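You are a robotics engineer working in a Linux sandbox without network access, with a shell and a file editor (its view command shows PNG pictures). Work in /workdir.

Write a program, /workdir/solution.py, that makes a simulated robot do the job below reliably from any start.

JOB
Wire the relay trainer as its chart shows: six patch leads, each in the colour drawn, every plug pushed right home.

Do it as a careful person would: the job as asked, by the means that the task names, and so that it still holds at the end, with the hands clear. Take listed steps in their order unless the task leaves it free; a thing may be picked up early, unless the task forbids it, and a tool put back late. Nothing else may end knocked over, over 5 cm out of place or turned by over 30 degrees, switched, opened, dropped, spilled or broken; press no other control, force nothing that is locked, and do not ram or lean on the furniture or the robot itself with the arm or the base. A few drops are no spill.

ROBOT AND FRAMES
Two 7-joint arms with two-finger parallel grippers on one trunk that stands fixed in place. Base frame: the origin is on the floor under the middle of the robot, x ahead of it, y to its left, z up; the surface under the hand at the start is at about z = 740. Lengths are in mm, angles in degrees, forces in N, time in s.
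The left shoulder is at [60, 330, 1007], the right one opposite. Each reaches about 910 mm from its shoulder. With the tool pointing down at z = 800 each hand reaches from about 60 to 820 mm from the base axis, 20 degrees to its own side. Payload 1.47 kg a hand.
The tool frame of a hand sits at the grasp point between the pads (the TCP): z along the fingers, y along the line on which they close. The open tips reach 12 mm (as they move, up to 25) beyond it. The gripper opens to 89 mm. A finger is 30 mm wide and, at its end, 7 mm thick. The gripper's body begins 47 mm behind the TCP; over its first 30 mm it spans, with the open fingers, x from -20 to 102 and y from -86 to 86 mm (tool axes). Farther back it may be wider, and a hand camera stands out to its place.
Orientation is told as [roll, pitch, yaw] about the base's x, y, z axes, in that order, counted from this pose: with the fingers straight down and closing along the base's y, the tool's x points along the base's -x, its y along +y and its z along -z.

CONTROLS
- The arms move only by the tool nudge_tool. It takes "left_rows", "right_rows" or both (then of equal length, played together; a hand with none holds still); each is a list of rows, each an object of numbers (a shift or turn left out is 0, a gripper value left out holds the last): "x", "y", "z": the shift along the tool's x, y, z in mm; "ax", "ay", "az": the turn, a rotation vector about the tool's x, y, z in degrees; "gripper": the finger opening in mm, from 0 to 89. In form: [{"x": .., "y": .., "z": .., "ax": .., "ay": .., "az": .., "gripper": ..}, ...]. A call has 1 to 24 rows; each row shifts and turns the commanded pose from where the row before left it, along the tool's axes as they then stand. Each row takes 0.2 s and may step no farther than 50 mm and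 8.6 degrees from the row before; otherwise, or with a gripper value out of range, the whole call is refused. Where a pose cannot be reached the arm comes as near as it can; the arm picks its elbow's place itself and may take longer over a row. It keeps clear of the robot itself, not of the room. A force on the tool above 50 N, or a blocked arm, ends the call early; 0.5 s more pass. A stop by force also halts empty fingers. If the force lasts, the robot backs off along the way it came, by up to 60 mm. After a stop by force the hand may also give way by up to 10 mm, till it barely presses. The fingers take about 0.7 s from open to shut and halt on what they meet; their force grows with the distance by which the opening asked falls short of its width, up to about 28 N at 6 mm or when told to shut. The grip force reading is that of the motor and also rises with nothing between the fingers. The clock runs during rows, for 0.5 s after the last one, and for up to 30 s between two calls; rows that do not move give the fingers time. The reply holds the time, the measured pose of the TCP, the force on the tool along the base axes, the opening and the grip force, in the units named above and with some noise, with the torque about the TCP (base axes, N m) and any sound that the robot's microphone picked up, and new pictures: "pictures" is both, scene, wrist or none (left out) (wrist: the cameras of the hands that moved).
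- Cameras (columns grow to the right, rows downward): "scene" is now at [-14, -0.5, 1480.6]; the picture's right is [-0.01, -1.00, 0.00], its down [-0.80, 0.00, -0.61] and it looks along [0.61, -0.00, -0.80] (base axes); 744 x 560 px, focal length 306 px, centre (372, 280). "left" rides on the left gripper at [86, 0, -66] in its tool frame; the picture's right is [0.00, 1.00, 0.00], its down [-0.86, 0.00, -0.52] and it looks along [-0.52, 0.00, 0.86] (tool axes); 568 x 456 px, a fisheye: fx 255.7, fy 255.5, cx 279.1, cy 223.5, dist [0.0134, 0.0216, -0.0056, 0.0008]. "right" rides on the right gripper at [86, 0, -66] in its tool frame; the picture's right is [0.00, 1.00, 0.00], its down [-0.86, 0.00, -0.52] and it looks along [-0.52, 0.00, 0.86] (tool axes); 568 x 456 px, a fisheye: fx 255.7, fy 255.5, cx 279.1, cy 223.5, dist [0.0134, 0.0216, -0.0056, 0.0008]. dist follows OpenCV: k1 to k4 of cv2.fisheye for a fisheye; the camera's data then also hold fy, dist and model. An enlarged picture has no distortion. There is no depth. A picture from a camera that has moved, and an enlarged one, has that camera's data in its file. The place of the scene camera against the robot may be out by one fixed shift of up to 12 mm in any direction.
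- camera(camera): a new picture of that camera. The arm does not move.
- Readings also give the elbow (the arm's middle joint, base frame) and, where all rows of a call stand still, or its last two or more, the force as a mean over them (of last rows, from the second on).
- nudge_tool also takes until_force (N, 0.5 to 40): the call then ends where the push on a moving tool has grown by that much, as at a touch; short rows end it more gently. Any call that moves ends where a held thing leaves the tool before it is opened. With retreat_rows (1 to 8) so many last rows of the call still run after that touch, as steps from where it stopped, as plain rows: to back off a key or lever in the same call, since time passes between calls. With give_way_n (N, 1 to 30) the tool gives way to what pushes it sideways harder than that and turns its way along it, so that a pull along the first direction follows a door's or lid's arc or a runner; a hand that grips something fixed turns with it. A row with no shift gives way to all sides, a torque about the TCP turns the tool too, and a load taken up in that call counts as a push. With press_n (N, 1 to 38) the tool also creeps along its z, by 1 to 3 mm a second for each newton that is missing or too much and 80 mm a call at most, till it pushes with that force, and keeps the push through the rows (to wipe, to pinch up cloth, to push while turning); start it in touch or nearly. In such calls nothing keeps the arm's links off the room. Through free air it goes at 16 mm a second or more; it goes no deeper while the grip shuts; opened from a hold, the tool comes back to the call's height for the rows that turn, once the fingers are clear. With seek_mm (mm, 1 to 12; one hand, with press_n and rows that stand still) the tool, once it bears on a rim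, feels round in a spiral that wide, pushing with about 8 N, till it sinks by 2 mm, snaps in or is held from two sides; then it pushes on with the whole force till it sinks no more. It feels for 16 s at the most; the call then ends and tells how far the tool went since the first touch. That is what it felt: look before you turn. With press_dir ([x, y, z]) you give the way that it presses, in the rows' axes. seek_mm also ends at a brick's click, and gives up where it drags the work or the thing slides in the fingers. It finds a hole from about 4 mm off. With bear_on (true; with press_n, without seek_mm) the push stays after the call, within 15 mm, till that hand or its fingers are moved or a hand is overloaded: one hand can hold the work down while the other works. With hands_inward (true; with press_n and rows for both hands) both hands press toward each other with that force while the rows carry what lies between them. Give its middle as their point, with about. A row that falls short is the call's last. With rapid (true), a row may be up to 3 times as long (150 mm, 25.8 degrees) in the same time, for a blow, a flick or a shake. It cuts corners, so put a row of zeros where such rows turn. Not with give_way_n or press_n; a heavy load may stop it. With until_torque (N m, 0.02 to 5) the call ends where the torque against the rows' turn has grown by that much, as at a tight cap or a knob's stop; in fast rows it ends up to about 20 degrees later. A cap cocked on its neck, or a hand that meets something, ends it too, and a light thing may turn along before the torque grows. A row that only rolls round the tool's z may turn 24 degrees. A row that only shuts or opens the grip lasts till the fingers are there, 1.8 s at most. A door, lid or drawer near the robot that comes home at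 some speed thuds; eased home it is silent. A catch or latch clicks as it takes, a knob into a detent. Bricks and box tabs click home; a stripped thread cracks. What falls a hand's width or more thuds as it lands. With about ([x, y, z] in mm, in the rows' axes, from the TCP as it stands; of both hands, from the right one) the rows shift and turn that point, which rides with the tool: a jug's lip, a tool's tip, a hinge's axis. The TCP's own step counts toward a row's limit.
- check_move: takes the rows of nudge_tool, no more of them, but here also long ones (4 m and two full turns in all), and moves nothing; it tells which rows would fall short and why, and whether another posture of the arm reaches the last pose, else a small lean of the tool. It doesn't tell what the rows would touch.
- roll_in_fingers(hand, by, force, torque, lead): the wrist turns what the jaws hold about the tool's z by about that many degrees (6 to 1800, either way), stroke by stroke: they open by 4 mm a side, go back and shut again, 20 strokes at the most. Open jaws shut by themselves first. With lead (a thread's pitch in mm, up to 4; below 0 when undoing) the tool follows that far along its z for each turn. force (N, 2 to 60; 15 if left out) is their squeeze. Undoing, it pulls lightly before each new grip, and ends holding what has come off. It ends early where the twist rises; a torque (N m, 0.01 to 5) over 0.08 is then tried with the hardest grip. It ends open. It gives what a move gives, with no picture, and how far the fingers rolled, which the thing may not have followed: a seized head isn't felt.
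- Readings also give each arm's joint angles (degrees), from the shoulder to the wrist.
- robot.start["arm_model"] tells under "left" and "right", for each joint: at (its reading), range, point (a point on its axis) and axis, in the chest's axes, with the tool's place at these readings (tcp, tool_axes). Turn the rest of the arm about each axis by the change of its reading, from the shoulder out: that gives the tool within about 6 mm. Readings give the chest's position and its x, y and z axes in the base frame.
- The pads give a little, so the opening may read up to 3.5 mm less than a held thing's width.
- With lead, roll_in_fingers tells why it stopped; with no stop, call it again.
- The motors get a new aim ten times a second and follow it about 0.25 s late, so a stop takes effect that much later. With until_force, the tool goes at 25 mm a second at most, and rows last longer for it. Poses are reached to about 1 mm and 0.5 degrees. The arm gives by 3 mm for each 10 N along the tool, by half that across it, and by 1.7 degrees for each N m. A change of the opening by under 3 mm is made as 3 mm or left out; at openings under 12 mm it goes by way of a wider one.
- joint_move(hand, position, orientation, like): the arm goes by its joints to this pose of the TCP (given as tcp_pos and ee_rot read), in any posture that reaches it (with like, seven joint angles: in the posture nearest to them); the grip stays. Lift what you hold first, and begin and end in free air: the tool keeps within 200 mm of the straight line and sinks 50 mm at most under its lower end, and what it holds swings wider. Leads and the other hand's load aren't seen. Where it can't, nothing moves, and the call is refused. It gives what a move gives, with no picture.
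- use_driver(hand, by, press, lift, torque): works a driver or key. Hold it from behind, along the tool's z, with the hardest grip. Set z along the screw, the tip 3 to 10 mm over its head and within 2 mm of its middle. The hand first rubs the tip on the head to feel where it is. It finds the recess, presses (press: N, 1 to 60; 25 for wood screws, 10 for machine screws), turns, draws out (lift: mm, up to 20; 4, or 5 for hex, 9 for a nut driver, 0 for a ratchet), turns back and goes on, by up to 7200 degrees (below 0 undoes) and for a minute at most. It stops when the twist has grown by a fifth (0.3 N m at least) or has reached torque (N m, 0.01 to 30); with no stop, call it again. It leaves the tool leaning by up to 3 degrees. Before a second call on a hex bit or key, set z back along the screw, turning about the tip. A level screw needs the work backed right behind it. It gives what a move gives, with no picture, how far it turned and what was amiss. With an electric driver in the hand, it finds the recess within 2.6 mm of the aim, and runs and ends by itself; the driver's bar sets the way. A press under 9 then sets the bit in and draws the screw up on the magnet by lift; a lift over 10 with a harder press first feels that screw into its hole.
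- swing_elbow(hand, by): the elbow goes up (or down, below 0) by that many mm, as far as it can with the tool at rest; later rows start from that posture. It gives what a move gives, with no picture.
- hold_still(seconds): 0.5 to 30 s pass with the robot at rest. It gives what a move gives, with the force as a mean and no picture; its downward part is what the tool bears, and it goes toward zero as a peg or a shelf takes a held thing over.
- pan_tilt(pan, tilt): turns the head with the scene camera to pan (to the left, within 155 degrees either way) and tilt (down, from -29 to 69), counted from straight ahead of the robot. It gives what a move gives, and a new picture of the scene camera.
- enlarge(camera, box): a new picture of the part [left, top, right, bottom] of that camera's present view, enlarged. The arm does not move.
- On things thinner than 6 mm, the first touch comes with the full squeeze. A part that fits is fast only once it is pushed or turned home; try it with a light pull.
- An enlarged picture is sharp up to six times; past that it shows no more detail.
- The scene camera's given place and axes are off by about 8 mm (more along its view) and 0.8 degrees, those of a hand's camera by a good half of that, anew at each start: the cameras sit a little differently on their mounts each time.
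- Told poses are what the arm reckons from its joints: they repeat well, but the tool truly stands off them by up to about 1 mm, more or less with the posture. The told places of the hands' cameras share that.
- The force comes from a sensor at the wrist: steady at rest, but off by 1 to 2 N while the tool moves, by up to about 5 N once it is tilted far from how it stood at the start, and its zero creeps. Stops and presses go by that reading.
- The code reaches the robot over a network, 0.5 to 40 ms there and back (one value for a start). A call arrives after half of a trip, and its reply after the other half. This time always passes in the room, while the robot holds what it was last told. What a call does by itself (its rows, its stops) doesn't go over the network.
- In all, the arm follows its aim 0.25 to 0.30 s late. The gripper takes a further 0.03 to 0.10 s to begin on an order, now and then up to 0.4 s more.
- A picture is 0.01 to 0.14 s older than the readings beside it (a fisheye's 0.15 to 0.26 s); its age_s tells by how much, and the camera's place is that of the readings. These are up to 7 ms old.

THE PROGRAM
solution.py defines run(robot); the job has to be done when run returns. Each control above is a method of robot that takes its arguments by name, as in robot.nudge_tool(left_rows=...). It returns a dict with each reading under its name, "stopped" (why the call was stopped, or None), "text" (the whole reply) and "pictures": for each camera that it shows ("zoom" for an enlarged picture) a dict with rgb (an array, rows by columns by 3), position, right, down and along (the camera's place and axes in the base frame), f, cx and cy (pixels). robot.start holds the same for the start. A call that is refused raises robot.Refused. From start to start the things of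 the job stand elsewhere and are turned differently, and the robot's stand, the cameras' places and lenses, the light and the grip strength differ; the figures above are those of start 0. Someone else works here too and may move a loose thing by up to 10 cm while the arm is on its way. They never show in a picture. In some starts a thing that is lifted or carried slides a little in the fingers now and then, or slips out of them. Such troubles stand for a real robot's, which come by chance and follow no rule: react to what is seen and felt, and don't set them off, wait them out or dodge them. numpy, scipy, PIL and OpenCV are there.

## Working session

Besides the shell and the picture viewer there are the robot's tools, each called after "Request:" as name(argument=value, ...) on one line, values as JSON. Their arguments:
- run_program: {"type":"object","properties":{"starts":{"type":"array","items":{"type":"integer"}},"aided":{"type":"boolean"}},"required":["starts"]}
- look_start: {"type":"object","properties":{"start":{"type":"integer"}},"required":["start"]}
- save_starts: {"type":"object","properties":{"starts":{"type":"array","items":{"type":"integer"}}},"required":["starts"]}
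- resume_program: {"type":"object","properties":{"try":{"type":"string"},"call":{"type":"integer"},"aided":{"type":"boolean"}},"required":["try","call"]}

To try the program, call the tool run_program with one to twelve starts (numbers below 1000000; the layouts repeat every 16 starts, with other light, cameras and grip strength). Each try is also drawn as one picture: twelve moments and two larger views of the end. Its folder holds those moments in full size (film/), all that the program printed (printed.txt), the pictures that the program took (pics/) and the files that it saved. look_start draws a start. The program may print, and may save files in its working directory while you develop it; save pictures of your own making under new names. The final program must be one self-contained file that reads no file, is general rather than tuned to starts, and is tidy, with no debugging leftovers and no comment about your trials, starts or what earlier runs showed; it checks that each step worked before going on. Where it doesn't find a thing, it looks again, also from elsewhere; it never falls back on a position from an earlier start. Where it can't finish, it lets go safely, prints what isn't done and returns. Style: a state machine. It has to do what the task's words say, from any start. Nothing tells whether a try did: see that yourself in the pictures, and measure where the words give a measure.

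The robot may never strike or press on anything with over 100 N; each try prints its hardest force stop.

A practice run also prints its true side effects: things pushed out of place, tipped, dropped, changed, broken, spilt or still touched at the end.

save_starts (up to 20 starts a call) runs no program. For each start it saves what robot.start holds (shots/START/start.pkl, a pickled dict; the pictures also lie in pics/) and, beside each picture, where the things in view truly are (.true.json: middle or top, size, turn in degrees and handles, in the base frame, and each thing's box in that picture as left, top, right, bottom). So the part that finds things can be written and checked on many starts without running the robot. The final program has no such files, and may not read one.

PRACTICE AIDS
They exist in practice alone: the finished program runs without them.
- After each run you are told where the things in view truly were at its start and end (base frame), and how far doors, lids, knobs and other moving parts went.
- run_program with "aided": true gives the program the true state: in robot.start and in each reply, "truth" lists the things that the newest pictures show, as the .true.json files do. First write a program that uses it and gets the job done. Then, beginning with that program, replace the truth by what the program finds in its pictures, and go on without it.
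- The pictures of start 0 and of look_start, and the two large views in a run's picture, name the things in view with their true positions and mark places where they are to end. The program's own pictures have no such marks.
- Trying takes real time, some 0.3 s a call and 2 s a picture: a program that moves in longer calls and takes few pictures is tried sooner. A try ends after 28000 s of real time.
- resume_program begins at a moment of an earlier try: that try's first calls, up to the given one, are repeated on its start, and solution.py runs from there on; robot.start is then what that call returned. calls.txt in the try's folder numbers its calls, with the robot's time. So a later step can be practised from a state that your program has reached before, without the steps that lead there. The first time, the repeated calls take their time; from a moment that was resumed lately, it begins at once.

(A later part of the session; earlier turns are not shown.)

```bash
cd /workdir; ls; ls dev dev/src; wc -l dev/src/*; ls runs | tail -20
```

```text
__pycache__
dev
pics
runs
shots
solution.py
start0
v
dev:
base.py
brief.sh
build.sh
cal0.pkl
cal_exp.py
cam.py
crop.py
dbg.py
debug.py
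drop.py
e1.py
e10.py
e11.py
e12.py
e13.py
e14.py
e15.py
e16.py
e17.py
e18.py
e19.py
e2.py
e20.py
e21.py
e22.py
e23.py
e24.py
e25.py
e26.py
e27.py
e28.py
e29.py
e3.py
e30.py
e31.py
e32.py
e33.py
e34.py
e35.py
e36.py
e37.py
e38.py
e39.py
e4.py
e40.py
e41.py
e5.py
e6.py
e7.py
e8.py
e9.py
ed.py
edge.py
exp_head.py
fake.py
gains.pkl
kin.py
last.sh
lib.py
lim.py
log.sh
m1.py
m10.py
m2.py
m3.py
m4.py
m5.py
m6.py
m7.py
m8.py
m9.py
mkres.py
mont.py
p0.pkl
pecks.py
poses.py
res.py
sol_015.py
src
src_014
src_015
src_018
src_020
src_022
src_023
t1.py
t2.py
t3.py
t4.py
t5.py
t6.py
u1.py
u2.py
u3.py
u4.py
u5.py

dev/src:
0_head.py
1_view.py
2_plugs.py
3_chart.py
4_arm.py
5_hand.py
6_plan.py
7_job.py
   173 dev/src/0_head.py
   221 dev/src/1_view.py
   306 dev/src/2_plugs.py
    78 dev/src/3_chart.py
   173 dev/src/4_arm.py
   116 dev/src/5_hand.py
   342 dev/src/6_plan.py
   673 dev/src/7_job.py
  2082 total
022_start37
022_start38
022_start40
022_start41
022_start43
022_start45
022_start46
022_start57
023_start39
023_start42
023_start44
023_start47
023_start48
023_start49
023_start50
023_start52
023_start54
023_start55
023_start56
023_start59
```

```bash
cd /workdir; cat dev/src/7_job*
```

```text
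# ---------------------------------------------------------------- the job

class Stuck(Exception):
    """What is being tried keeps failing."""


class Job:
    """The state machine. Each state is a method that returns the next state, or None at the end."""
    SETBACKS = 7  # so many are borne before a plug is put off,
    ROUNDS = 4    # and so often it is taken up

    def __init__(self, robot):
        self.robot = robot
        self.hands = [Hand(robot, "left"), Hand(robot, "right")]
        self.bench = Bench()
        self.scene_error, self.scene_gains = np.zeros(6), np.ones(3)
        self.panel_map = None
        self.wiring = []
        self.hand = None       # the hand at work,
        self.plug = None       # the plug that it works on,
        self.sockets = []      # the sockets that this may go into,
        self.socket = None     # and the one chosen
        self.pinch = None
        self.held = None       # the plug's rod in the tool's frame while it is held
        self.heading = None    # the azimuth to which the fingers point at the socket
        self.target = None     # the mouth of the socket's bore,
        self.covered = False   # and whether a cord lies there
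        self.setbacks = 0
        self.fumbles = 0       # failed pinches since the plug was last laid anew

    def run(self):
        state = self.find_trainer
        while state:
            try:
                state = state()
            except Stuck as reason:
                print(f"Stuck: {reason}.")
                state = self.put_off if self.plug and state != self.put_off else None
        self.finish()

    def setback(self, what):
        self.setbacks += 1
        if self.setbacks > self.SETBACKS:
            raise Stuck(what)

    # ---- moving about

    def go(self, hand, joints, gently=False):
        """Take the arm to a posture, clear of everything, and a held plug no farther from its mate
        than need be. False where there is no way."""
        held, anchor, leashes = self.held if hand is self.hand else None, None, (np.inf, np.inf)
        if held:
            mate = self.plug.mate
            anchor = mate.rod.at(TAIL)
            need = max(distance(pose.out(held.at(TAIL)), anchor) for pose in (hand.pose, hand.arm.pose(joints)))
            leashes = (max(SLACK_SPAN - self.pinch.overhang, need + 15),
                       max(CORD_SPAN - self.pinch.overhang, need + 5) if mate.socket else np.inf)
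        for margin, leash in (14, leashes[0]), (14, leashes[1]), (6, leashes[1]):
            relief = self.bench.relief(margin, arcs=margin > 10, without=[self.plug] if held else [])
            allowed = self.bench.clearance(hand, relief, margin / 2, held, anchor, leash)
            route = hand.arm.route(hand.joints, joints, allowed, stray=70 if held else 150)
            if route and held and self.pinch.overhang:
                return self.draw_cord(route)
            if route:
                return hand.ease(route) if gently else hand.travel(route)
        return False

    def draw_cord(self, route):
        """Go this way with a pinched cord, but let go of it rather than drag anything."""
        if not self.hand.ease(route, until_force=6):
            self.let_go()
            raise Stuck(f"a {self.plug.colour} cord is caught")
        return True

    def let_go(self, lower=200):
        """Lower what is held until it touches, open the fingers and lift them clear."""
        if self.holding():
            self.hand.shift(-lower * UP, step=3, until_force=3)
        self.held = None
        self.hand.grip(26, wait=1)
        self.hand.shift(70 * UP)

    def go_to(self, hand, *poses, gently=False):
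        """Take the tool to the most convenient of these poses that is in free air."""
        joints, index = hand.arm.postures(poses, hand.joints)
        if not len(joints):
            return False
        free = self.bench.clearance(hand, self.bench.relief(10, arcs=True), 5)(joints)
        costs = hand.arm.strain(joints) + trip(hand.joints, joints) + index / 16
        return any(self.go(hand, posture, gently) for posture in joints[free][np.argsort(costs[free])[:6]])

    def park(self, hand):
        if not hand.parked:
            pose = Frame(np.array([380.0, hand.sign * 600, 1000]), tool_axes(0, 0))
            if not self.go_to(hand, pose):
                hand.shift(60 * UP, until_force=10)
                if not self.go_to(hand, pose):
                    raise Stuck(f"the {hand.side} arm cannot get out of the way")
            hand.parked = True

    def take_turn(self, hand):
        for other in self.hands:
            if other is not hand:
                self.park(other)
        self.hand = hand

    def hands_for(self, point):
        """Both hands, the one on the point's side first."""
        y = point[1] - self.bench.panel.origin[1] / 2
        return sorted(self.hands, key=lambda hand: -hand.sign * y - 120 * (hand is self.hand))

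    def go_over(self, point, aside):
        """Bring a hand's camera over a point and so far aside, or failing that nearer to the robot.
        False where neither hand gets there."""
        for back, hand in itertools.product((0, 90, 180), self.hands_for(point)):
            poses = self.bench.lookouts(point, aside - back * unit(point * [1, 1, 0]))
            if len(hand.arm.postures(poses, hand.joints)[0]):
                self.take_turn(hand)
                if self.go_to(hand, *poses):
                    return True
        return False

    # ---- looking

    def scene(self, points=None):
        """A picture of the scene camera, enlarged round the points if there are any."""
        picture = self.robot.camera(camera="scene")["pictures"]["scene"]
        view = View(picture, np.eye(3), self.scene_error, self.scene_gains)
        return view if points is None else self.scene_zoom(view, points)

    def scene_zoom(self, view, points):
        picture = self.robot.enlarge(camera="scene", box=view.box_round(points, least=62))["pictures"]["zoom"]
        return View(picture, np.eye(3), self.scene_error, self.scene_gains)

    def track_panel(self, view):
        """Update the trainer's place from a view; gives how far it has moved, or None if unseen."""
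        old = self.bench.panel
        new = self.panel_map.locate(view, old, 8)
        if new is None:
            new = self.panel_map.locate(view, old, 125)
            new = new and self.panel_map.locate(view, new, 8)
        if new is None:
            return None
        self.bench.panel = new
        for plug in self.bench.plugs:
            if plug.socket:
                plug.rod = self.bench.seated(plug.socket)
        corners = [SOCKETS["+1"], SOCKETS["X2"]]
        return distance(new.out(corners), old.out(corners)).max()

    def update_plugs(self, rods):
        """Match rods that were seen to the loose plugs of the present colour. False where none
        was taken for the present plug."""
        plugs = self.bench.loose(self.plug.colour)
        options = list(rods) + [None] * len(plugs)

        def cost(plug, rod):
            return 300 ** 2 if rod is None else distance(plug.rod.middle, rod.middle) ** 2
        order = min(itertools.permutations(options, len(plugs)), key=lambda order: sum(map(cost, plugs, order)))
        for plug, rod in zip(plugs, order):
            if rod is not None and (plug is self.plug or plug.disturbed or cost(plug, rod) < 130 ** 2):
                plug.rod, plug.disturbed = rod, False
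        return order[plugs.index(self.plug)] is not None

    def sees_plug(self, place):
        """Look with the hand's camera, and note where the trainer and the plugs round the place are."""
        view = self.hand.look()
        self.track_panel(view)
        return self.update_plugs(self.bench.sight_plugs(view, self.plug.colour, place, (260, 260)))

    # ---- states: getting to know the bench

    def find_trainer(self):
        for hand in self.hands:
            self.park(hand)
        planes = [Frame(np.array([620, 0, NOMINAL_TABLE - TABLE_LEVEL]), turn(UP * yaw))
                  for yaw in range(-44, 45, 2)]
        for pan, tilt in (None, None), (0, 45), (20, 45), (-20, 45), (0, 32), (0, 58):
            if pan is not None:
                self.robot.pan_tilt(pan=pan, tilt=tilt)
            view = self.scene()
            score, panel = find_socket_field(view, planes, (250, 400))
            chart_score, chart = find_socket_field(view, list(chart_planes()), (90, 300))
            if min(score, chart_score) > 0.5:
                self.bench.panel, self.bench.chart = panel, chart
                return self.calibrate
        raise Stuck("the trainer and its chart are not to be seen")

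    def calibrate(self):
        """Find each hand camera's error, and the panel's exact place, from views of the sockets."""
        bench, sightings = self.bench, []
        for hand in self.hands[::-1]:
            self.take_turn(hand)
            views = []
            for (x, y, z), camera_side, pitch in CALIBRATION_POSES:
                pose = Frame(bench.panel.out([x, hand.sign * y, z]), tool_axes(hand.sign * camera_side, pitch))
                if self.go_to(hand, pose):
                    views.append(hand.look())
            error, panel, good = fit_panel(views, bench.panel, hand.error, move_panel=True)
            if len(good) < 3:
                self.setback("the sockets cannot be made out")
                return self.find_trainer
            hand.error, hand.gains, bench.panel = error, colour_gains(good), panel
            sightings += good
        bench.panel.origin[2] = np.mean([panel.origin[2] for _, panel in sightings])
        self.panel_map = PanelMap(sightings)
        return self.read_chart

    def read_chart(self):
        bench = self.bench
        self.park(self.hand)
        view = self.scene()
        close = self.scene_zoom(view, bench.block(TRAINER_BLOCKS[0]))
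        error, _, good = fit_panel([close], bench.panel, self.scene_error, move_panel=False)
        if good:
            self.scene_error, self.scene_gains = error, colour_gains(good)
        _, rough = find_socket_field(view.corrected(self.scene_error), list(chart_planes()), (90, 300))
        close = self.scene_zoom(view, rough.out(grid([-130, 40], [-205, 205])))
        _, bench.chart = find_socket_field(close, [
            Frame(rough.origin + [x, 0, 0], turn(UP * yaw) @ rough.axes)
            for x in range(-20, 21, 10) for yaw in range(-6, 7, 2)], (30, 30))
        flat = flatten_chart(close, bench.chart)
        self.wiring = flat and read_wiring(*flat)
        if not self.wiring:
            self.setback("the chart cannot be read")
            self.robot.pan_tilt(pan=float(azimuth_of(rough.origin)) + 5 * (self.setbacks % 3 - 1), tilt=42)
            return self.read_chart
        return self.find_leads

    def scene_plugs(self):
        """All loose plugs that the scene camera shows, by colour, and a view of the whole table."""
        bench, view = self.bench, self.scene()
        found = {colour: [] for colour in COLOURS}
        middle = bench.panel.out([-30, 0, TABLE_LEVEL])
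        for side in (1, -1):
            centre, reach = middle + [0, side * 240, 0], (310, 290)
            close = self.scene_zoom(view, centre + grid([-reach[0], reach[0]], [-reach[1], reach[1]]) * 0.85)
            for colour, rods in found.items():
                found[colour] = distinct(rods + bench.sight_plugs(close, colour, centre, reach))
        return found, view

    def find_leads(self):
        bench = self.bench
        found, view = self.scene_plugs()
        points, usable = bench.table_grid(view, bench.panel.origin, (420, 720))
        bench.plugs = []
        for colour, rods in found.items():
            wanted = sum(link[0] == colour for link in self.wiring)
            if len(rods) < 2 * wanted:
                self.setback(f"not all {colour} plugs are to be seen")
                self.robot.pan_tilt(pan=8 * (self.setbacks % 3 - 1), tilt=44 + 6 * (self.setbacks % 2))
                return self.find_leads
            costs = cord_distances(view, points, usable, colour, rods)
            order = min(itertools.permutations(range(len(rods)), 2 * wanted),
                        key=lambda order: costs[order[::2], order[1::2]].sum())
            for a, b in zip(order[::2], order[1::2]):
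                first, second = Plug(colour, rods[a]), Plug(colour, rods[b])
                first.mate, second.mate = second, first
                bench.plugs += [first, second]
        return self.choose

    # ---- states: getting hold of a plug

    def open_tasks(self):
        """The plugs that may be next, as (rank, plug, sockets that it may go into). A lead is finished
        before the next is begun. The back row comes first, since the hand reaches over the front row,
        and the middle of each row, since cords come to lie there."""
        bench, filled = self.bench, self.bench.filled()
        tasks = [((0,), plug.mate, [other]) for _, *ends in self.wiring for end, other in (ends, ends[::-1])
                 for plug in bench.plugs if plug.socket == end and other not in filled]
        for colour in COLOURS:
            links = [ends for own, *ends in self.wiring if own == colour and set(ends).isdisjoint(filled)]
            leads = [plug for plug in bench.loose(colour)
                     if not plug.mate.socket and tuple(plug.rod.middle) < tuple(plug.mate.rod.middle)]
            order = min(itertools.permutations(leads, len(links)), key=lambda order: sum(
                distance(plug.rod.middle, bench.floor_of(end)) ** 2 for plug, ends in zip(order, links) for end in ends))
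            for lead, ends in zip(order, links):
                rank = (1, -sum(SOCKETS[end][0] for end in ends), min(abs(SOCKETS[end][1]) for end in ends))
                tasks += [((*rank, bench.crossed(plug)), plug, ends) for plug in (lead, lead.mate)]
        return [task for task in tasks if task[1].put_off < self.ROUNDS]

    def choose(self):
        tasks = self.open_tasks()
        self.plug, self.setbacks, self.fumbles = None, 0, 0
        if not tasks or self.not_home() or any("pop" in hand.sounds for hand in self.hands):
            return self.inspect
        _, self.plug, self.sockets = min(tasks, key=lambda task: (task[1].put_off - bool(task[1].mate.socket), task[0]))
        self.socket = self.sockets[0]
        return self.find_plug if self.plug.disturbed else self.reach_plug

    def find_plug(self):
        """Look down on where the plug was, from outside the trainer at first and then from elsewhere."""
        place = self.plug.rod.middle
        outwards = azimuth_of(place - self.bench.panel.origin)
        aside = direction(outwards + 100 * self.setbacks) * min(30 + 15 * self.setbacks, 100)
        if self.go_over(place, aside) and self.sees_plug(place):
            return self.reach_plug
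        self.setback(f"a {self.plug.colour} plug is not to be found")
        return self.search_plug

< truncated lines 302-368 >
...    self.setback(f"a {plug.colour} plug cannot be got at")
        if len(views) < 3:
            return self.find_plug
        path, seen = trace_cord(views, plug.colour, plug.rod)

        def ways(hand):
            options = []
            for at in range(5, len(path) - 2, 3):
                if seen[at - 2:at + 3].min() >= 3 and (not options or at < 18):
                    stretch = Rod.around(path[at - 1:at + 2].mean(0), unit(path[at - 2] - path[at + 2]))
                    for cost, pinch, joints in bench.pinches(hand, plug, stretch, CORD_STYLES):
                        pinch.overhang = distance(path[1:at + 1], path[:at]).sum() + TAIL - BODY_MIDDLE
                        options.append((cost - 10 + at / 4 - pinch.depth / 2, pinch, joints))
            return sorted(options, key=lambda option: option[0])

        if self.hover_over(ways):
            ready = self.pinch.ready
            if (self.hand.glide(ready.shifted(25 * UP), ready, step=18, opening=self.pinch.style.opening)
                    and self.pick_up(self.pinch)):
                return self.lay_aside
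            self.hand.glide(self.pinch.hover)
        return self.find_plug

    def pick_up(self, pinch):
        """From the ready pose, feel down to the pinch, close and lift. False where nothing is held."""
        hand, self.pinch = self.hand, pinch
        self.plug.disturbed = self.plug.mate.disturbed = True
        hand.glide(pinch.pose.shifted(-17 * pinch.inwards))
        hand.glide(pinch.pose.shifted(3 * pinch.inwards), step=3, until_force=3)
        short = (pinch.pose.origin - hand.pose.origin) @ pinch.inwards
        if short < 2.5:
            hand.grip(0, wait=2)
            if self.holding():
                self.held = Rod(pinch.held.tip + short * pinch.inwards @ pinch.pose.axes, pinch.held.axis)
                hand.shift(70 * UP, step=14)
                if self.holding():
                    return True
            self.held = None
            hand.grip(pinch.style.opening)
        return False

    def holding(self):
        least, most = (1.2, 7.5) if self.pinch.overhang else (10.5, 14.5)
        return least < self.hand.opening < most

    def lost_plug(self):
        """The plug has slipped out: open the fingers and look for it below."""
        hand, plug = self.hand, self.plug
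        plug.rod = Rod.around(np.r_[hand.pose.origin[:2], self.bench.table + BODY_RADIUS], direction(0))
        if not plug.mate.socket and hand.pose.origin[2] > self.bench.table + HANG_HEIGHT / 2:
            plug.mate.rod = plug.rod
        self.held = None
        hand.grip(24, wait=1)
        hand.shift(40 * UP, until_force=10)
        self.setback(f"a {plug.colour} plug keeps slipping away")
        return self.find_plug

    def set_down(self):
        """Put what is held on an open place, and let go. False where none can be reached."""
        bench, hand, plug, overhang = self.bench, self.hand, self.plug, self.pinch.overhang
        free = bench.relief(8, arcs=True, without=[plug])
        for rod in bench.resting_places(plug, plug.mate.socket or self.socket, self.held.out(hand.pose))[:150]:
            pose = lying_pose(self.held, Rod(rod.at(overhang), rod.axis))
            if (free.gap(pose.out(hand_points(30))).min() > 6 and free.gap(pose.out(finger_points(30))).min() > -3
                    and self.go_to(hand, pose.shifted(75 * UP))):
                break
        else:
            return False
        if self.holding():
            hand.glide(pose.shifted(14 * UP), step=16)
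        plug.rod = rod
        self.let_go(lower=25)
        return True

    def lay_aside(self):
        """Put the plug where it can be taken in the way that plugging in needs."""
        if not self.set_down():
            raise Stuck(f"there is no room to take a {self.plug.colour} plug anew")
        self.fumbles = 0
        self.setback(f"a {self.plug.colour} plug cannot be taken well")
        return self.find_plug

    def put_off(self):
        """Let go of the plug that makes trouble, and turn to the others."""
        if self.held and not self.set_down():
            self.let_go()
        self.plug.put_off += 1
        self.plug.disturbed = True
        return self.choose

    # ---- states: plugging in

    def hoist(self):
        """Lift the lead until it hangs free, and take it round to the open table in front of the trainer.
        Its other end lands there on the way to the socket, and is not dragged against the trainer."""
        bench, hand, plug = self.bench, self.hand, self.plug
        options = [(cost + more, socket, heading, landing) for socket in self.sockets
                   for cost, heading, _ in bench.approaches(hand, plug, self.held, socket)[:12]
                   for more, landing in bench.landings(hand, plug, socket, heading)]
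        if not options:
            self.socket = min(self.sockets, key=lambda socket: distance(plug.rod.middle, bench.floor_of(socket)))
            return self.lay_aside
        _, self.socket, heading, landing = min(options, key=lambda option: option[0])
        facing = heading + 35 * np.sign(landing.axis @ direction(heading + 90))
        for places in bench.hoist_way(plug.rod.at(TAIL), landing.tip):
            sides = [facing] if distance(places[0], landing.tip) < 1 else facing + np.array([0, -40, 40, -80, 80])
            self.go_to(hand, *bench.hanging_poses(places, sides), gently=True)
            if not self.holding():
                return self.lost_plug
        hand.glide(hand.pose.shifted(-40 * UP), hand.pose.shifted(-110 * UP - 50 * landing.axis), step=16)
        plug.mate.rod = landing
        return self.carry

    def carry(self):
        """Take the plug to where it hangs near its socket, with the socket in view."""
        bench, hand, plug = self.bench, self.hand, self.plug
        floor, mate = bench.floor_of(self.socket), plug.mate.rod.middle
        allowed = bench.clearance(hand, bench.relief(8, arcs=True, without=[plug]), 2, self.held)
        for _, self.heading, joints in bench.approaches(hand, plug, self.held, self.socket, trailing=mate)[:12]:
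            across = direction(self.heading + 90)
            across *= np.sign(across @ (mate - floor))
            poses = [plumb_pose(self.held, self.heading, floor + 42 * across - 30 * direction(self.heading) + rise * UP)
                     for rise in range(35, 110, 12)]
            postures, reached = hand.arm.solve(np.array([pose.origin for pose in poses]), poses[0].axes,
                                               [joints] * len(poses), rounds=10)
            postures = postures[reached & allowed(postures)]
            arrived = len(postures) and self.go(hand, postures[0])
            if not self.holding():
                return self.lost_plug
            if arrived:
                return self.aim
        return self.lay_aside

    def aim(self):
        """See where the socket is and how the plug sits in the fingers."""
        bench, hand = self.bench, self.hand
        view = hand.look()
        moved = self.track_panel(view)
        close = hand.zoom(self.held.out(hand.pose).rings([(-8, 16), (TAIL + 8, 16)]))
        held, share = measure_held_plug(close, self.plug.colour, hand.pose, self.held)
        if share < 0.5:
            self.setback("the plug cannot be made out between the fingers")
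            return self.lay_aside
        turned, self.held = held.axis @ self.held.axis < 0.995, held
        if turned or moved is not None and moved > 10:
            self.setback("the plug or the trainer does not keep its place")
            return self.carry
        self.target, self.covered = bench.floor_of(self.socket) + hand.bias, bench.cord_at(view, self.socket)
        return self.start_plug

    def depth(self):
        """How far the held plug's tip is below the mouth of the bore."""
        return self.target[2] - self.held.out(self.hand.pose).tip[2]

    def plumb_over(self, along, across, rise):
        offset = along * direction(self.heading) + across * direction(self.heading + 90) + rise * UP
        return plumb_pose(self.held, self.heading, self.target + offset)

    def start_plug(self):
        """Touch the panel with the pin to learn its height, then feel for the bore and lower the pin
        into it, far enough for the plug to stand."""
        hand = self.hand
        hand.glide(self.plumb_over(-15, 0, max(-self.depth(), 10)), self.plumb_over(-15, 0, 8), step=12)
        hand.shift(-17 * UP, step=2, until_force=3)
        miss = self.depth() + PANEL_LEVEL - COLLAR_FLOOR
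        if abs(miss) < 7.5:
            now = self.held.out(hand.pose)
            sight = now.tip - hand.pose.out(HAND_CAMERA)
            self.held = Rod(now.tip + sight * miss / sight[2], now.axis).into(hand.pose)
            if self.covered:
                self.clear_socket()
            for along, across in PECKS:
                if not self.holding():
                    break
                hand.glide(hand.pose.shifted((self.depth() + 3.5) * UP), self.plumb_over(along, across, 3.5), step=10)
                hand.shift(-11 * UP, step=2, until_force=3)
                if self.depth() > 0.9 and self.sinks():
                    hand.bias += 0.6 * (self.held.out(hand.pose).tip - self.target) * [1, 1, 0]
                    return self.seat_plug
        if not self.holding():
            return self.lost_plug
        hand.shift(35 * UP, step=12)
        self.setback(f"the bore of socket {self.socket} cannot be found")
        return self.carry

    def clear_socket(self):
        """Push a cord off the socket: circle with the pin from the middle outwards, just over the collar."""
        hand, relief = self.hand, self.bench.relief(2, without=[self.plug])
        outline = np.concatenate([finger_points(13), hand_points(13)])
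        centre, circle = self.plumb_over(0, 0, 1.8), []
        for azimuth in range(0, 391, 30):
            poses = [centre.shifted(radius * direction(azimuth)) for radius in (17, 13, 9)]
            circle += [pose for pose in poses if relief.gap(pose.out(outline)).min() > 0][:1]
        hand.glide(hand.pose.shifted(9 * UP), centre.shifted(7 * UP), step=10)
        hand.glide(centre, *circle, centre, step=5, until_force=4)

    def sinks(self):
        """Press the held plug in, as far as the pinch bears it. False where the pin is not in the bore."""
        self.hand.press(9, rows=7)
        if 3.5 < self.depth() < 9.5:
            self.hand.press(15, rows=7)
        if 3.5 < self.depth() < 8.5:
            self.hand.rock(15)
        return self.depth() > 6 and self.holding()

    def seat_plug(self):
        """Let go, close the fingers on the sleeve above the plug's shoulder, and push it home."""
        hand, plug = self.hand, self.plug
        plug.socket, plug.rod = self.socket, self.bench.seated(self.socket)
        tip = self.held.out(hand.pose).tip if self.held else plug.rod.tip
        self.held = None
        for rise in 7, 10.5, 3.5:
            pose = plumb_pose(PUSHING_HOLD, self.heading, tip + rise * UP)
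            hand.grip(24, wait=1)
            hand.glide(pose, step=12)
            hand.glide(pose)
            hand.grip(0, wait=1)
            if 4.5 < hand.opening < 10:
                plug.home = self.push_home()
                break
        hand.grip(24, wait=2)
        hand.glide(*way_out(hand.pose), step=15)
        return self.choose

    def push_home(self):
        """Push harder by steps, rock the plug if it sticks, and ease off so that the arm does not spring
        down as the fingers open. False where it neither snaps in nor is home already."""
        hand, heard = self.hand, len(self.hand.sounds)
        hand.press(12, 22, 30, 38)
        if "snap" not in hand.sounds[heard:]:
            hand.rock(24)
            hand.press(30, 38)
        proud = (PUSHING_HOLD.out(hand.pose).tip - self.plug.rod.tip)[2]
        hand.press(16, 2)
        return "snap" in hand.sounds[heard:] or -4 < proud < 2.2

    # ---- states: checking

    def not_home(self):
        return [plug for plug in self.bench.plugs if plug.socket and not plug.home and plug.put_off < self.ROUNDS]

    def inspect(self):
        """Look at all plugs in their sockets. One that is out is done anew, one that is proud pushed again."""
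        bench = self.bench
        for hand in self.hands:
            self.park(hand)
            hand.sounds = ""
        view = self.scene(bench.block(TRAINER_BLOCKS[0]) + 20 * UP)
        moved = self.track_panel(view)
        if moved is None or moved > 15:
            self.setback("the wired trainer cannot be made out")
            self.robot.pan_tilt(pan=float(azimuth_of(bench.panel.origin)), tilt=44 + 6 * (self.setbacks % 2))
            return self.inspect
        seen = {plug: measure_standing_plug(view, plug.colour, plug.rod) for plug in bench.plugs if plug.socket}
        usual = np.median([rise for rise, _ in seen.values() if np.isfinite(rise)] or [0])
        for plug, (rise, there) in seen.items():
            if not there:
                plug.rod = Rod.around(np.r_[plug.rod.tip[:2], bench.table + BODY_RADIUS], direction(0))
                plug.socket, plug.home, plug.disturbed = None, False, True
                plug.put_off += 1
            elif rise > usual + 1.4:
                plug.home = False
        if self.not_home():
            self.plug = self.not_home()[0]
            return self.return_to_plug
        return self.choose if self.open_tasks() else None

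    def return_to_plug(self):
        """Bring the open fingers round the sleeve of a plug that stands in its socket."""
        plug, self.socket = self.plug, self.plug.socket
        plug.put_off += 1

        def way_in():
            pose = plumb_pose(PUSHING_HOLD, self.heading, plug.rod.tip + 2 * UP)
            return way_out(pose)[::-1]

        options = [(cost, hand, heading) for hand in self.hands
                   for cost, heading, _ in self.bench.approaches(hand, plug, PUSHING_HOLD, plug.socket)[:6]]
        for _, hand, self.heading in sorted(options, key=lambda option: option[0]):
            self.take_turn(hand)
            if self.go_to(hand, way_in()[0]):
                self.track_panel(hand.look())
                if hand.glide(*way_in(), step=10, opening=24, until_force=8):
                    return self.seat_plug
                hand.glide(*way_out(hand.pose), step=15)
                break
        return self.choose

    # ---- the end

    def finish(self):
        for hand in self.hands:
            try:
                self.park(hand)
            except Stuck as reason:
                print(f"Not done: {reason}.")
        done = {plug.socket for plug in self.bench.plugs if plug.home}
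        if not self.wiring:
            print("Not done: no lead is plugged in.")
        for colour, *ends in self.wiring or []:
            if not done.issuperset(ends):
                print(f"Not done: the {colour} lead from {ends[0]} to {ends[1]}.")


def run(robot):
    Job(robot).run()
```

```bash
cd /workdir; sed -n 298,372p dev/src/7_job.py; cat dev/src/5_hand.py
```

```text
            return self.reach_plug
        self.setback(f"a {self.plug.colour} plug is not to be found")
        return self.search_plug

    def search_plug(self):
        """Look over the whole table with the scene camera, and then all round the trainer with the hands'."""
        for hand in self.hands:
            self.park(hand)
        found, _ = self.scene_plugs()
        if self.setbacks % 2 and self.update_plugs(found[self.plug.colour]):
            return self.find_plug
        places = self.bench.panel.out(lattice((-200, 0, 190), (-260, 0, 260), [TABLE_LEVEL]))
        for place in sorted(places, key=lambda place: distance(place, self.plug.rod.middle)):
            if self.go_over(place, 40 * direction(70 * self.setbacks)) and self.sees_plug(place):
                return self.reach_plug
        return self.find_plug

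    def hover_over(self, ways):
        """Bring a hand over the best pinch that it can get to, with a view to the socket.
        `ways` lists the pinches for a hand."""
        options = []
        for hand in self.hands:
            onwards = min([20] + [way[0] for socket in self.sockets
                                  for way in self.bench.approaches(hand, self.plug, USUAL_HOLD, socket)[:1]])
            options += [(cost + onwards, hand, pinch, joints) for cost, pinch, joints in ways(hand)[:8]]
        for _, hand, pinch, joints in sorted(options, key=lambda option: option[0]):
            self.take_turn(hand)
            if self.go(hand, joints):
                self.pinch = pinch
                return True
        return False

    def reach_plug(self):
        """Bring a hand over the plug, and see from there that it lies where it was thought to."""
        plug, expected = self.plug, self.plug.rod
        if self.fumbles >= 3 or not self.hover_over(lambda hand: self.bench.pinches(hand, plug, expected, STYLES)):
            return self.pinch_cord
        self.sees_plug(expected.middle)
        if distance(plug.rod.middle, expected.middle) > 12 or plug.rod.axis @ unit(expected.axis * [1, 1, 0]) < 0.94:
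            self.setback(f"a {plug.colour} plug does not lie still")
            return self.reach_plug
        return self.pinch_plug

    def pinch_plug(self):
        """Measure the plug from close by and pick it up."""
        hand, plug, style = self.hand, self.plug, self.pinch.style
        far, relief, again = hand.last_look[0], self.bench.relief(1.5, without=[plug]), self.find_plug
        ready = make_pinch(plug.rod, style, relief).ready
        if hand.glide(ready.shifted(25 * UP), ready, step=18, opening=style.opening):
            close = hand.zoom(plug.rod.rings([(-15, 25), (TAIL + 15, 25)]))
            rod, share = measure_lying_plug(far, close, plug.colour, plug.rod)
            if share > 0.5:
                plug.rod, pinch = rod, make_pinch(rod, style, relief)
                if not pinch.deep_enough:
                    again = self.reach_plug
                elif self.pick_up(pinch):
                    return self.lay_aside if not style.fit_to_plug_in else self.carry if plug.mate.socket else self.hoist
        hand.glide(self.pinch.hover)
        self.fumbles += 1
        self.setback(f"a {plug.colour} plug cannot be picked up")
        return again

    def pinch_cord(self):
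        """Where the fingers cannot get at the plug, take its cord, as seen from several sides."""
        bench, plug, views = self.bench, self.plug, []
        outwards = azimuth_of(plug.rod.middle - bench.panel.origin)
        for bearing in -60, 0, 60, 180:
            if self.go_over(plug.rod.at(90), 80 * direction(outwards + bearing + 25 * self.setbacks)):
                views.append(self.hand.look())
        self.fumbles = 0
        self.setback(f"a {plug.colour} plug cannot be got at")
        if len(views) < 3:
            return self.find_plug
        path, seen = trace_cord(views, plug.colour, plug.rod)


# ---------------------------------------------------------------- one hand of the robot

class Hand:
    """Moves, readings and pictures of one hand."""

    def __init__(self, robot, side):
        self.robot, self.side = robot, side
        self.arm = Arm(robot.start, side)
        self.sign = self.arm.sign
        self.reply = robot.start
        self.error, self.gains = np.zeros(6), np.ones(3)
        self.parked = False
        self.last_look = None
        self.bias = np.zeros(3)  # where the bores were felt, against where they were seen
        self.sounds = ""

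    def move(self, control, **arguments):
        """Call a control that moves this hand; False where it was stopped."""
        self.parked = False
        self.reply = control(**arguments)
        self.sounds += "".join(line for line in self.reply["text"].split("\n") if line.startswith("heard"))
        return not self.reply["stopped"]

    def reading(self, name):
        return np.array(self.reply[f"{self.side}_{name}"], float)

    @property
    def pose(self):
        turned = Rotation.from_euler("xyz", self.reading("ee_rot"), degrees=True).as_matrix()
        return Frame(self.reading("tcp_pos"), turned @ TOOL_DOWN)

    @property
    def joints(self):
        return self.reading("joint angles")

    @property
    def opening(self):
        return float(self.reading("gripper_width"))

    def nudge(self, rows, **options):
        return all(self.move(self.robot.nudge_tool, **{f"{self.side}_rows": rows[first:first + 24]}, **options)
                   for first in range(0, len(rows), 24))

    def glide(self, *targets, step=25.0, opening=None, **options):
        """Move the tool in straight lines through these poses; False where it was stopped."""
        rows, pose = [], self.pose
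        for target in targets:
            shift, spin = target.origin - pose.origin, turn_of(pose.axes.T @ target.axes)
            count = int(np.ceil(max(np.linalg.norm(shift) / step, np.linalg.norm(spin) / 6, 1)))
            for done in range(count):
                values = np.r_[shift @ pose.axes @ turn(spin * done / count), spin] / count
                rows.append(dict(zip(("x", "y", "z", "ax", "ay", "az"), map(float, values))))
            pose = target
        if opening is not None:
            rows[0]["gripper"] = float(opening)
        return self.nudge(rows, **options)

    def shift(self, by, **options):
        return self.glide(self.pose.shifted(by), **options)

    def grip(self, opening, wait=0):
        self.nudge([{"gripper": float(opening)}] + [{}] * wait)

    def press(self, *forces, rows=6):
        """Push straight down with these forces in turn, giving way sideways."""
        for force in forces:
            self.nudge([{}] * rows, press_n=force, press_dir=(-UP @ self.pose.axes).tolist(), give_way_n=1)

    def rock(self, force):
        """Push straight down with this force while circling a little."""
        axes = self.pose.axes
        steps = np.diff([np.zeros(3), *(1.5 * direction(90 * row) for row in range(9)), np.zeros(3)], axis=0) @ axes
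        self.nudge([dict(zip("xyz", map(float, step))) for step in steps],
                   press_n=force, press_dir=(-UP @ axes).tolist())

    def ease(self, route, **options):
        """Go through these postures by rows that start and end gently. False where it was stopped."""
        postures = np.array([self.joints, *route])
        stages = len(route) * (1 - np.cos(np.linspace(0, np.pi, 22)[1:])) / 2
        joints = [np.interp(stages, range(len(postures)), angles) for angles in postures.T]
        return self.glide(*map(self.arm.pose, np.transpose(joints)), step=45, **options)

    def travel(self, route):
        """Go through these postures by the joints, or by rows where that is refused. False where it
        was stopped."""
        for joints in route:
            pose = self.arm.pose(joints)
            angles = Rotation.from_matrix(pose.axes @ TOOL_DOWN).as_euler("xyz", degrees=True)
            try:
                free = self.move(self.robot.joint_move, hand=self.side, position=pose.origin.tolist(),
                                 orientation=angles.tolist(), like=joints.tolist())
            except self.robot.Refused:
                free = self.glide(*map(self.arm.pose, np.linspace(self.joints, joints, 9)[1:]))
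            if not free or distance(self.pose.origin, pose.origin) > 20:
                return False
        return True

    def settle(self):
        self.move(self.robot.hold_still, seconds=0.5)

    def look(self):
        self.settle()
        picture = self.robot.camera(camera=self.side)["pictures"][self.side]
        view = View(picture, self.pose.axes, self.error, self.gains)
        self.last_look = (view, self.pose)
        return view

    def zoom(self, points):
        """An enlarged picture that holds these points."""
        self.settle()
        view, pose = self.last_look
        box = view.box_round(pose.out(self.pose.into(points)))
        picture = self.robot.enlarge(camera=self.side, box=box)["pictures"]["zoom"]
        return View(picture, self.pose.axes, self.error, self.gains)
```

```bash
cd /workdir; cat dev/src/0_head.py; cat dev/crop.py; cat dev/log.sh dev/brief.sh dev/build.sh dev/debug.py
```

```text
"""Wire the relay trainer as its chart shows.

The job is a state machine (class Job). It finds the trainer, reads the chart and then, plug by
plug, finds, picks, carries, starts and seats, checking each step before it goes on.
Lengths are in mm, angles in degrees, forces in N.
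"""
import itertools
from dataclasses import dataclass
from functools import cached_property

import cv2
import numpy as np
from scipy.optimize import least_squares
from scipy.sparse import coo_matrix
from scipy.sparse.csgraph import dijkstra
from scipy.spatial.transform import Rotation

# The trainer, in its own frame: origin amid the panel at the height of the socket collars,
# x towards its back, y to its left.
SOCKETS = {
    "+1": (-8.9, 150.7), "+2": (-8.9, 105.7), "S3": (-8.9, 45.6), "A1": (-8.9, -11.4),
    "11": (-8.9, -55.2), "X1": (-8.9, -151.3),
    "-1": (-70.9, 150.7), "-2": (-70.9, 105.7), "S4": (-70.9, 45.6), "A2": (-70.9, -11.4),
    "12": (-70.9, -55.2), "14": (-70.9, -99.3), "X2": (-70.9, -151.3),
}
SOCKETS = {name: np.array([x, y, 0.0]) for name, (x, y) in SOCKETS.items()}
COLLAR_RADIUS = 9.3
PANEL_LEVEL = -1.3
PANEL_COLOUR = np.array([1.0, 1.0, 1.1])
COLLAR_FLOOR = -0.8
TABLE_LEVEL = -46.3
TRAINER_BLOCKS = [  # x from, x to, y from, y to, top
    (-110, 110, -180, 180, PANEL_LEVEL),
    (43, 104, 90, 174, 33),      # supply
    (58, 92, 29, 63, 22),        # button
    (58, 94, -94, -16, 66),      # relay
    (58, 92, -168, -134, 22),    # lamp
]
NOMINAL_TABLE = 740.0
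NEAREST_PLACE = 370.0  # no plug is laid down nearer to the robot
CHART_SCALE = 1.08
CHART_TILT = 22.0
SYMBOL_RADIUS = 12.5
LEAD_COUNT = 6

# A plug, by the distance from the tip of its pin.
PIN_END, BODY_MIDDLE, SHOULDER, TAIL = 16.0, 31.5, 47.5, 59.0
PINCHED_AT = 38.0
BODY_RADIUS = 6.5
PROFILE = np.array([  # distance, radius
    (-0.01, 0), (0, 1.2), (1.5, 2), (16.2, 2), (16.21, 5.45), (18.5, 6.5), (45.1, 6.5), (48.1, 4.1),
    (48.11, 3.3), (59, 2.85), (59.01, 1.75), (75, 1.75), (75.01, 0)])
PART_ENDS = [16.205, 48.105, 59.005]       # between pin, body, sleeve and cord
PART_COLOURED = np.array([0, 1, 0, 1, 0])  # these four, and the background
CORD_SPAN = 310.0   # how far apart the two tails of a lead may be held,
SLACK_SPAN = 245.0  # and how far before one drags the other
HANG_HEIGHT = 445.0  # of the tool over the table, for a lead to hang free,
HANG_AHEAD = 50.0    # and how far to the camera's side it then hangs
COLOURS = ("red", "yellow", "blue")

# In the tool's frame: the camera, and the place on the fingers' lower edge that pushes a plug home.
HAND_CAMERA = np.array([86.0, 0, -66])
FINGER_EDGE = np.array([-15.0, 0, 16])
# For the left hand, over the panel: the tool's place, the camera's side and the pitch.
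CALIBRATION_POSES = [((-50, 110, 135), -90, 0), ((-130, 120, 140), 0, 0), ((-130, 0, 150), 0, 0),
                     ((-20, 60, 130), 180, 0), ((-70, 20, 95), -25, 65), ((-110, 130, 95), -15, 65)]
# Where the pin feels for a bore: along the fingers and across them.
PECKS = [(0, 0), (-2.6, 0), (2.6, 0), (-1.3, 2.3), (1.3, -2.3), (1.3, 2.3), (-1.3, -2.3), (-5, 0), (5, 0)]

UP = np.array([0.0, 0.0, 1.0])
TOOL_DOWN = np.diag([-1.0, 1.0, -1.0])


# ---------------------------------------------------------------- geometry

def unit(v):
    return v / np.maximum(np.linalg.norm(v, axis=-1, keepdims=True), 1e-9)


def distance(a, b):
    return np.linalg.norm(np.subtract(a, b), axis=-1)


def turn(rotvec):
    return Rotation.from_rotvec(rotvec, degrees=True).as_matrix()


def turn_of(matrix):
    return Rotation.from_matrix(matrix).as_rotvec(degrees=True)


def direction(azimuth, elevation=0.0):
    a, e = np.radians(azimuth), np.radians(elevation)
    return np.array([np.cos(a) * np.cos(e), np.sin(a) * np.cos(e), np.sin(e)])


def azimuth_of(v):
    return np.degrees(np.arctan2(v[1], v[0]))


def elevation_of(v):
    return np.degrees(np.arctan2(v[2], np.hypot(v[0], v[1])))


def tool_axes(camera_side, pitch):
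    """Tool axes with the camera on that side (an azimuth) and the fingers raised towards it by
    `pitch` from straight down; below 0 the hand leans over the camera's side."""
    return turn(UP * (camera_side - 180)) @ TOOL_DOWN @ turn([0, pitch, 0])


def lattice(*ticks):
    """All combinations of these values, one to a row."""
    return np.stack(np.meshgrid(*ticks, indexing="ij"), -1).reshape(-1, len(ticks))


def grid(xs, ys):
    """Points (x, y, 0) with x along the rows and y along the columns."""
    x, y = np.meshgrid(xs, ys, indexing="ij")
    return np.stack([x, y, np.zeros_like(x)], -1).astype(float)


@dataclass
class Frame:
    origin: np.ndarray
    axes: np.ndarray

    def out(self, points):
        return np.asarray(points, float) @ self.axes.T + self.origin

    def into(self, points):
        return (np.asarray(points, float) - self.origin) @ self.axes

    def shifted(self, by):
        return Frame(self.origin + by, self.axes)

    @property
    def yaw(self):
        return azimuth_of(self.axes[:, 1]) - 90


@dataclass
class Rod:
    """Where a plug is: the tip of its pin and the way that the pin points."""
    tip: np.ndarray
    axis: np.ndarray

    @staticmethod
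    def around(middle, axis):
        return Rod(middle + BODY_MIDDLE * axis, axis)

    def at(self, along):
        return self.tip - np.multiply.outer(along, self.axis)

    @property
    def middle(self):
        return self.at(BODY_MIDDLE)

    def flipped(self):
        return Rod.around(self.middle, -self.axis)

    def out(self, frame):
        return Rod(frame.out(self.tip), frame.axes @ self.axis)

    def into(self, frame):
        return Rod(frame.into(self.tip), self.axis @ frame.axes)

    def rings(self, profile, count=24):
        """Points on circles round the axis, given as (distance from the tip, radius)."""
        side = unit(np.cross(self.axis, np.eye(3)[np.argmin(np.abs(self.axis))]))
        angles = np.linspace(0, 2 * np.pi, count, endpoint=False)[:, None]
        circle = np.cos(angles) * side + np.sin(angles) * np.cross(self.axis, side)
        return np.concatenate([self.at(along) + radius * circle for along, radius in profile])

from dbg import *
# crop.py cols size RUN:n:socket|x,y,z:half ...
cols=int(sys.argv[1]); size=int(sys.argv[2]); ims=[]
for a in sys.argv[3:]:
    r,n,w,half=a.split(':'); s=snap(r,int(n)); v=s.view
    p=s.bench.floor_of(w)+20*UP if w in SOCKETS else (s.P.rod.middle if w=='P' else np.array(list(map(float,w.split(',')))))
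    c=v.project(p); k=size/2/(float(half)*v.pixels_per_mm(p))
    im=cv2.warpAffine(v.rgb,np.c_[k*np.eye(2),size/2-k*c],(size,size),flags=cv2.INTER_CUBIC)[...,::-1].copy()
    cv2.putText(im,a,(3,14),0,.45,(0,255,0),1); ims.append(im)
sheet(ims,cols)
#!/bin/bash
# log.sh RUN [from] [to]
sed -e 's/stopped in row \([0-9]*\)[^:]*: the force on the tool changed.*/T\1/' -e "s/{'until_force': \([0-9]*\)}/uf\1/; s/{'press_n': \([0-9]*\)}/pn\1/; s/, / /g; s/  */ /g; s/nudge/n/; s/joint /j /" $(ls /workdir/runs/$1/log.txt 2>/dev/null || ls /workdir/runs/$1/printed.txt) | cut -c1-${W:-150} | sed -n "${2:-1},${3:-9999}p"
#!/bin/bash
# brief.sh RUN... : trouble only, with line numbers
for r in "$@"; do echo "=== $r"; /workdir/dev/log.sh $r | grep -nE '^> (pinch_cord|lay_aside|lost|search|put_off|return)|!!|home .* False|Stuck|Not done|END|Error|File|limit|blocked|heard|hang False' | grep -v "heard: snap'\]" | cut -c1-${W:-120}; done
#!/bin/bash
# build.sh [debug-file] -> solution.py ; dev/lib.py is the importable copy
cd /workdir/dev
cat src/[0-9]_*.py > lib.py
if [ -n "$1" ]; then cat lib.py "$@" > ../solution.py; else cp lib.py ../solution.py; fi
python3 -m py_compile ../solution.py && wc -l lib.py


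# ======================= development recorder (not part of the final program)
import pickle as _pk, time as _tm, functools as _ft, traceback as _tb, warnings as _w
_w.filterwarnings('ignore')
np.set_printoptions(precision=1, suppress=True, linewidth=200)
class _Rec:
    def __init__(s, r):
        s.r = r; s.start = r.start; s.Refused = r.Refused; s.n = 0; s.job = None; s.state = ''; s.truth = None; s.t = 0
    def __getattr__(s, name):
        def f(**k):
            s.n += 1
            try: rep = getattr(s.r, name)(**k)
            except s.r.Refused as e:
                print(f'   #{s.n} {name} REFUSED {str(e)[:200]} {np.array(k.get("position",0))} {np.array(k.get("like",0))}'); raise
            s.t = rep.get('time_s', s.t)
            h = k.get('hand') or ('left' if 'left_rows' in k else 'right' if 'right_rows' in k else None)
            if h:
                opt = {a: b for a, b in k.items() if a in ('until_force', 'press_n')}
                heard = [l for l in rep['text'].split('\n') if l.startswith('heard')]
                q = np.round(rep[h + '_joint angles']).astype(int).tolist() if name == 'joint_move' else ''
                dq = int(np.abs(np.array(k['like']) - rep[h + '_joint angles']).max()) if 'like' in k else ''
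                print(f"   #{s.n} {name[:5]} {h[0]} t{s.t:.0f} {rep[h+'_tcp_pos']} F{rep[h+'_force']} w{rep[h+'_gripper_width']} {'d%.1f' % (s.job.target[2] - s.job.held.out(Frame(np.array(rep[h+'_tcp_pos']), s.job.hand.pose.axes)).tip[2]) if s.state == 'start_plug' and s.job.held else ''} {opt or ''} {q} {dq} {heard or ''} {(rep['stopped'] or '')[:130]}")
            if rep.get('pictures'):
                s.truth = rep.get('truth')
                j = s.job; b = j.bench
                snap = dict(state=s.state, call=name, args=k, reply=rep, poses={h.side: (h.pose.origin, h.pose.axes) for h in j.hands}, errors={h.side: h.error for h in j.hands}, scene_error=j.scene_error, gains={'scene': j.scene_gains, **{h.side: h.gains for h in j.hands}},
                            panel=b.panel and (b.panel.origin, b.panel.axes), chart=b.chart and (b.chart.origin, b.chart.axes),
                            plugs=[(p.colour, p.rod.tip, p.rod.axis, p.socket) for p in b.plugs],
                            plug=b.plugs.index(j.plug) if j.plug in b.plugs else None, socket=j.socket,
                            held=j.held and (j.held.tip, j.held.axis), hand=j.hand and j.hand.side)
                _pk.dump(snap, open(f'p{s.n:03d}_{s.state}.pkl', 'wb'))
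            return rep
        return f
def _say(rod): return f'mid{rod.at(29.5)} az{azimuth_of(rod.axis):.0f} el{elevation_of(rod.axis):.0f}'
def _wrap(name):
    orig = getattr(Job, name)
    @_ft.wraps(orig)
    def g(self):
        R = self.robot; R.state = name; c0 = _tm.process_time()
        print(f'> {name}', (self.plug.colour, self.socket, _say(self.plug.rod)) if self.plug and name in ('find_plug', 'reach_plug', 'pinch_cord', 'pinch_plug', 'lay_aside') else '')
        nxt = orig(self)
        if name == 'hoist': print('   landing', _say(self.plug.mate.rod))
        if name == 'seat_plug': print('   home', self.socket, self.plug.home, 'bias', self.hand.bias)
        if name == 'calibrate': print('  err', [h.error.round(2).tolist() for h in self.hands], self.bench.panel.origin, self.bench.panel.yaw)
        if name == 'read_chart': print('  ', self.wiring, self.scene_error, self.bench.chart.origin, self.bench.chart.yaw)
        if name == 'find_leads': print('  ', '; '.join(p.colour[0] + _say(p.rod) for p in self.bench.plugs))
        if name in ('reach_plug', 'pinch_cord') and self.pinch: print('  ', self.pinch.style, f'depth {self.pinch.depth:.1f} over {self.pinch.overhang:.0f}')
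        if self.held and name in ('aim',): print('   held', self.held.tip, self.held.axis.round(3).tolist(), 'now', _say(self.held.out(self.hand.pose)), 'target', self.target)
        if R.truth and self.plug and name in ('find_plug', 'reach_plug', 'pinch_plug', 'aim'):
            ref = self.held.out(self.hand.pose).at(29.5) if self.held and name == 'aim' else self.plug.rod.at(29.5)
            T = R.truth['things'] if isinstance(R.truth, dict) else R.truth
            T = [t for t in T if t['name'] == self.plug.colour + ' plug']
            if T:
                t = min(T, key=lambda t: distance(t['centre'], ref)); print('   truth', t['centre'], t.get('tilt'), 'est-truth', ref - t['centre'])
        if _tm.process_time() - c0 > 4: print(f'   cpu {_tm.process_time() - c0:.0f}')
        return nxt
    setattr(Job, name, g)
for _n, _f in list(vars(Job).items()):
    if callable(_f) and _f.__code__.co_argcount == 1 and _n not in ('run', 'holding', 'scene_plugs', 'depth', 'open_tasks', 'sinks', 'push_home', 'set_down', 'not_home', 'let_go', 'clear_socket'): _wrap(_n)
_sb = Job.setback
def _setback(self, what):
    print('  !! setback', self.setbacks, what); _sb(self, what)
Job.setback = _setback
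Job.ROUNDS = 2
def _spy(name):
    orig = globals()[name]
    def g(*a, **k):
        r = orig(*a, **k); print(f'   {name} {_say(r[0])} share {r[1]:.2f}'); return r
    globals()[name] = g
_msp = measure_standing_plug
def measure_standing_plug(view, colour, rod):
    r = _msp(view, colour, rod); print('   standing', colour, rod.tip, np.round(r, 2).tolist()); return r
_spy('measure_lying_plug'); _spy('measure_held_plug')
def run(robot):
    import contextlib as _cl
    R = _Rec(robot); R.job = Job(R); t = _tm.time()
    with open('log.txt', 'w', buffering=1) as fh, _cl.redirect_stdout(fh):
        try: R.job.run()
        except Exception: print(_tb.format_exc())
        print('END calls', R.n, 'sim', R.t, 'real', round(_tm.time() - t))
    L = open('log.txt').read().split('\n')
    print('home', sum(p.home for p in R.job.bench.plugs), 'setbacks', sum('!! setback' in l for l in L), [l[:60] for l in L if l.startswith(('Not done', 'Trace', 'Stuck'))])
_goto = Job.go_to
def _go_to(self, hand, *poses, **k):
    r = _goto(self, hand, *poses, **k)
    if self.robot.state == 'hoist':
        print('   hang', r, hand.pose.origin, self.socket, hand.joints.round())
    return r
Job.go_to = _go_to
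```

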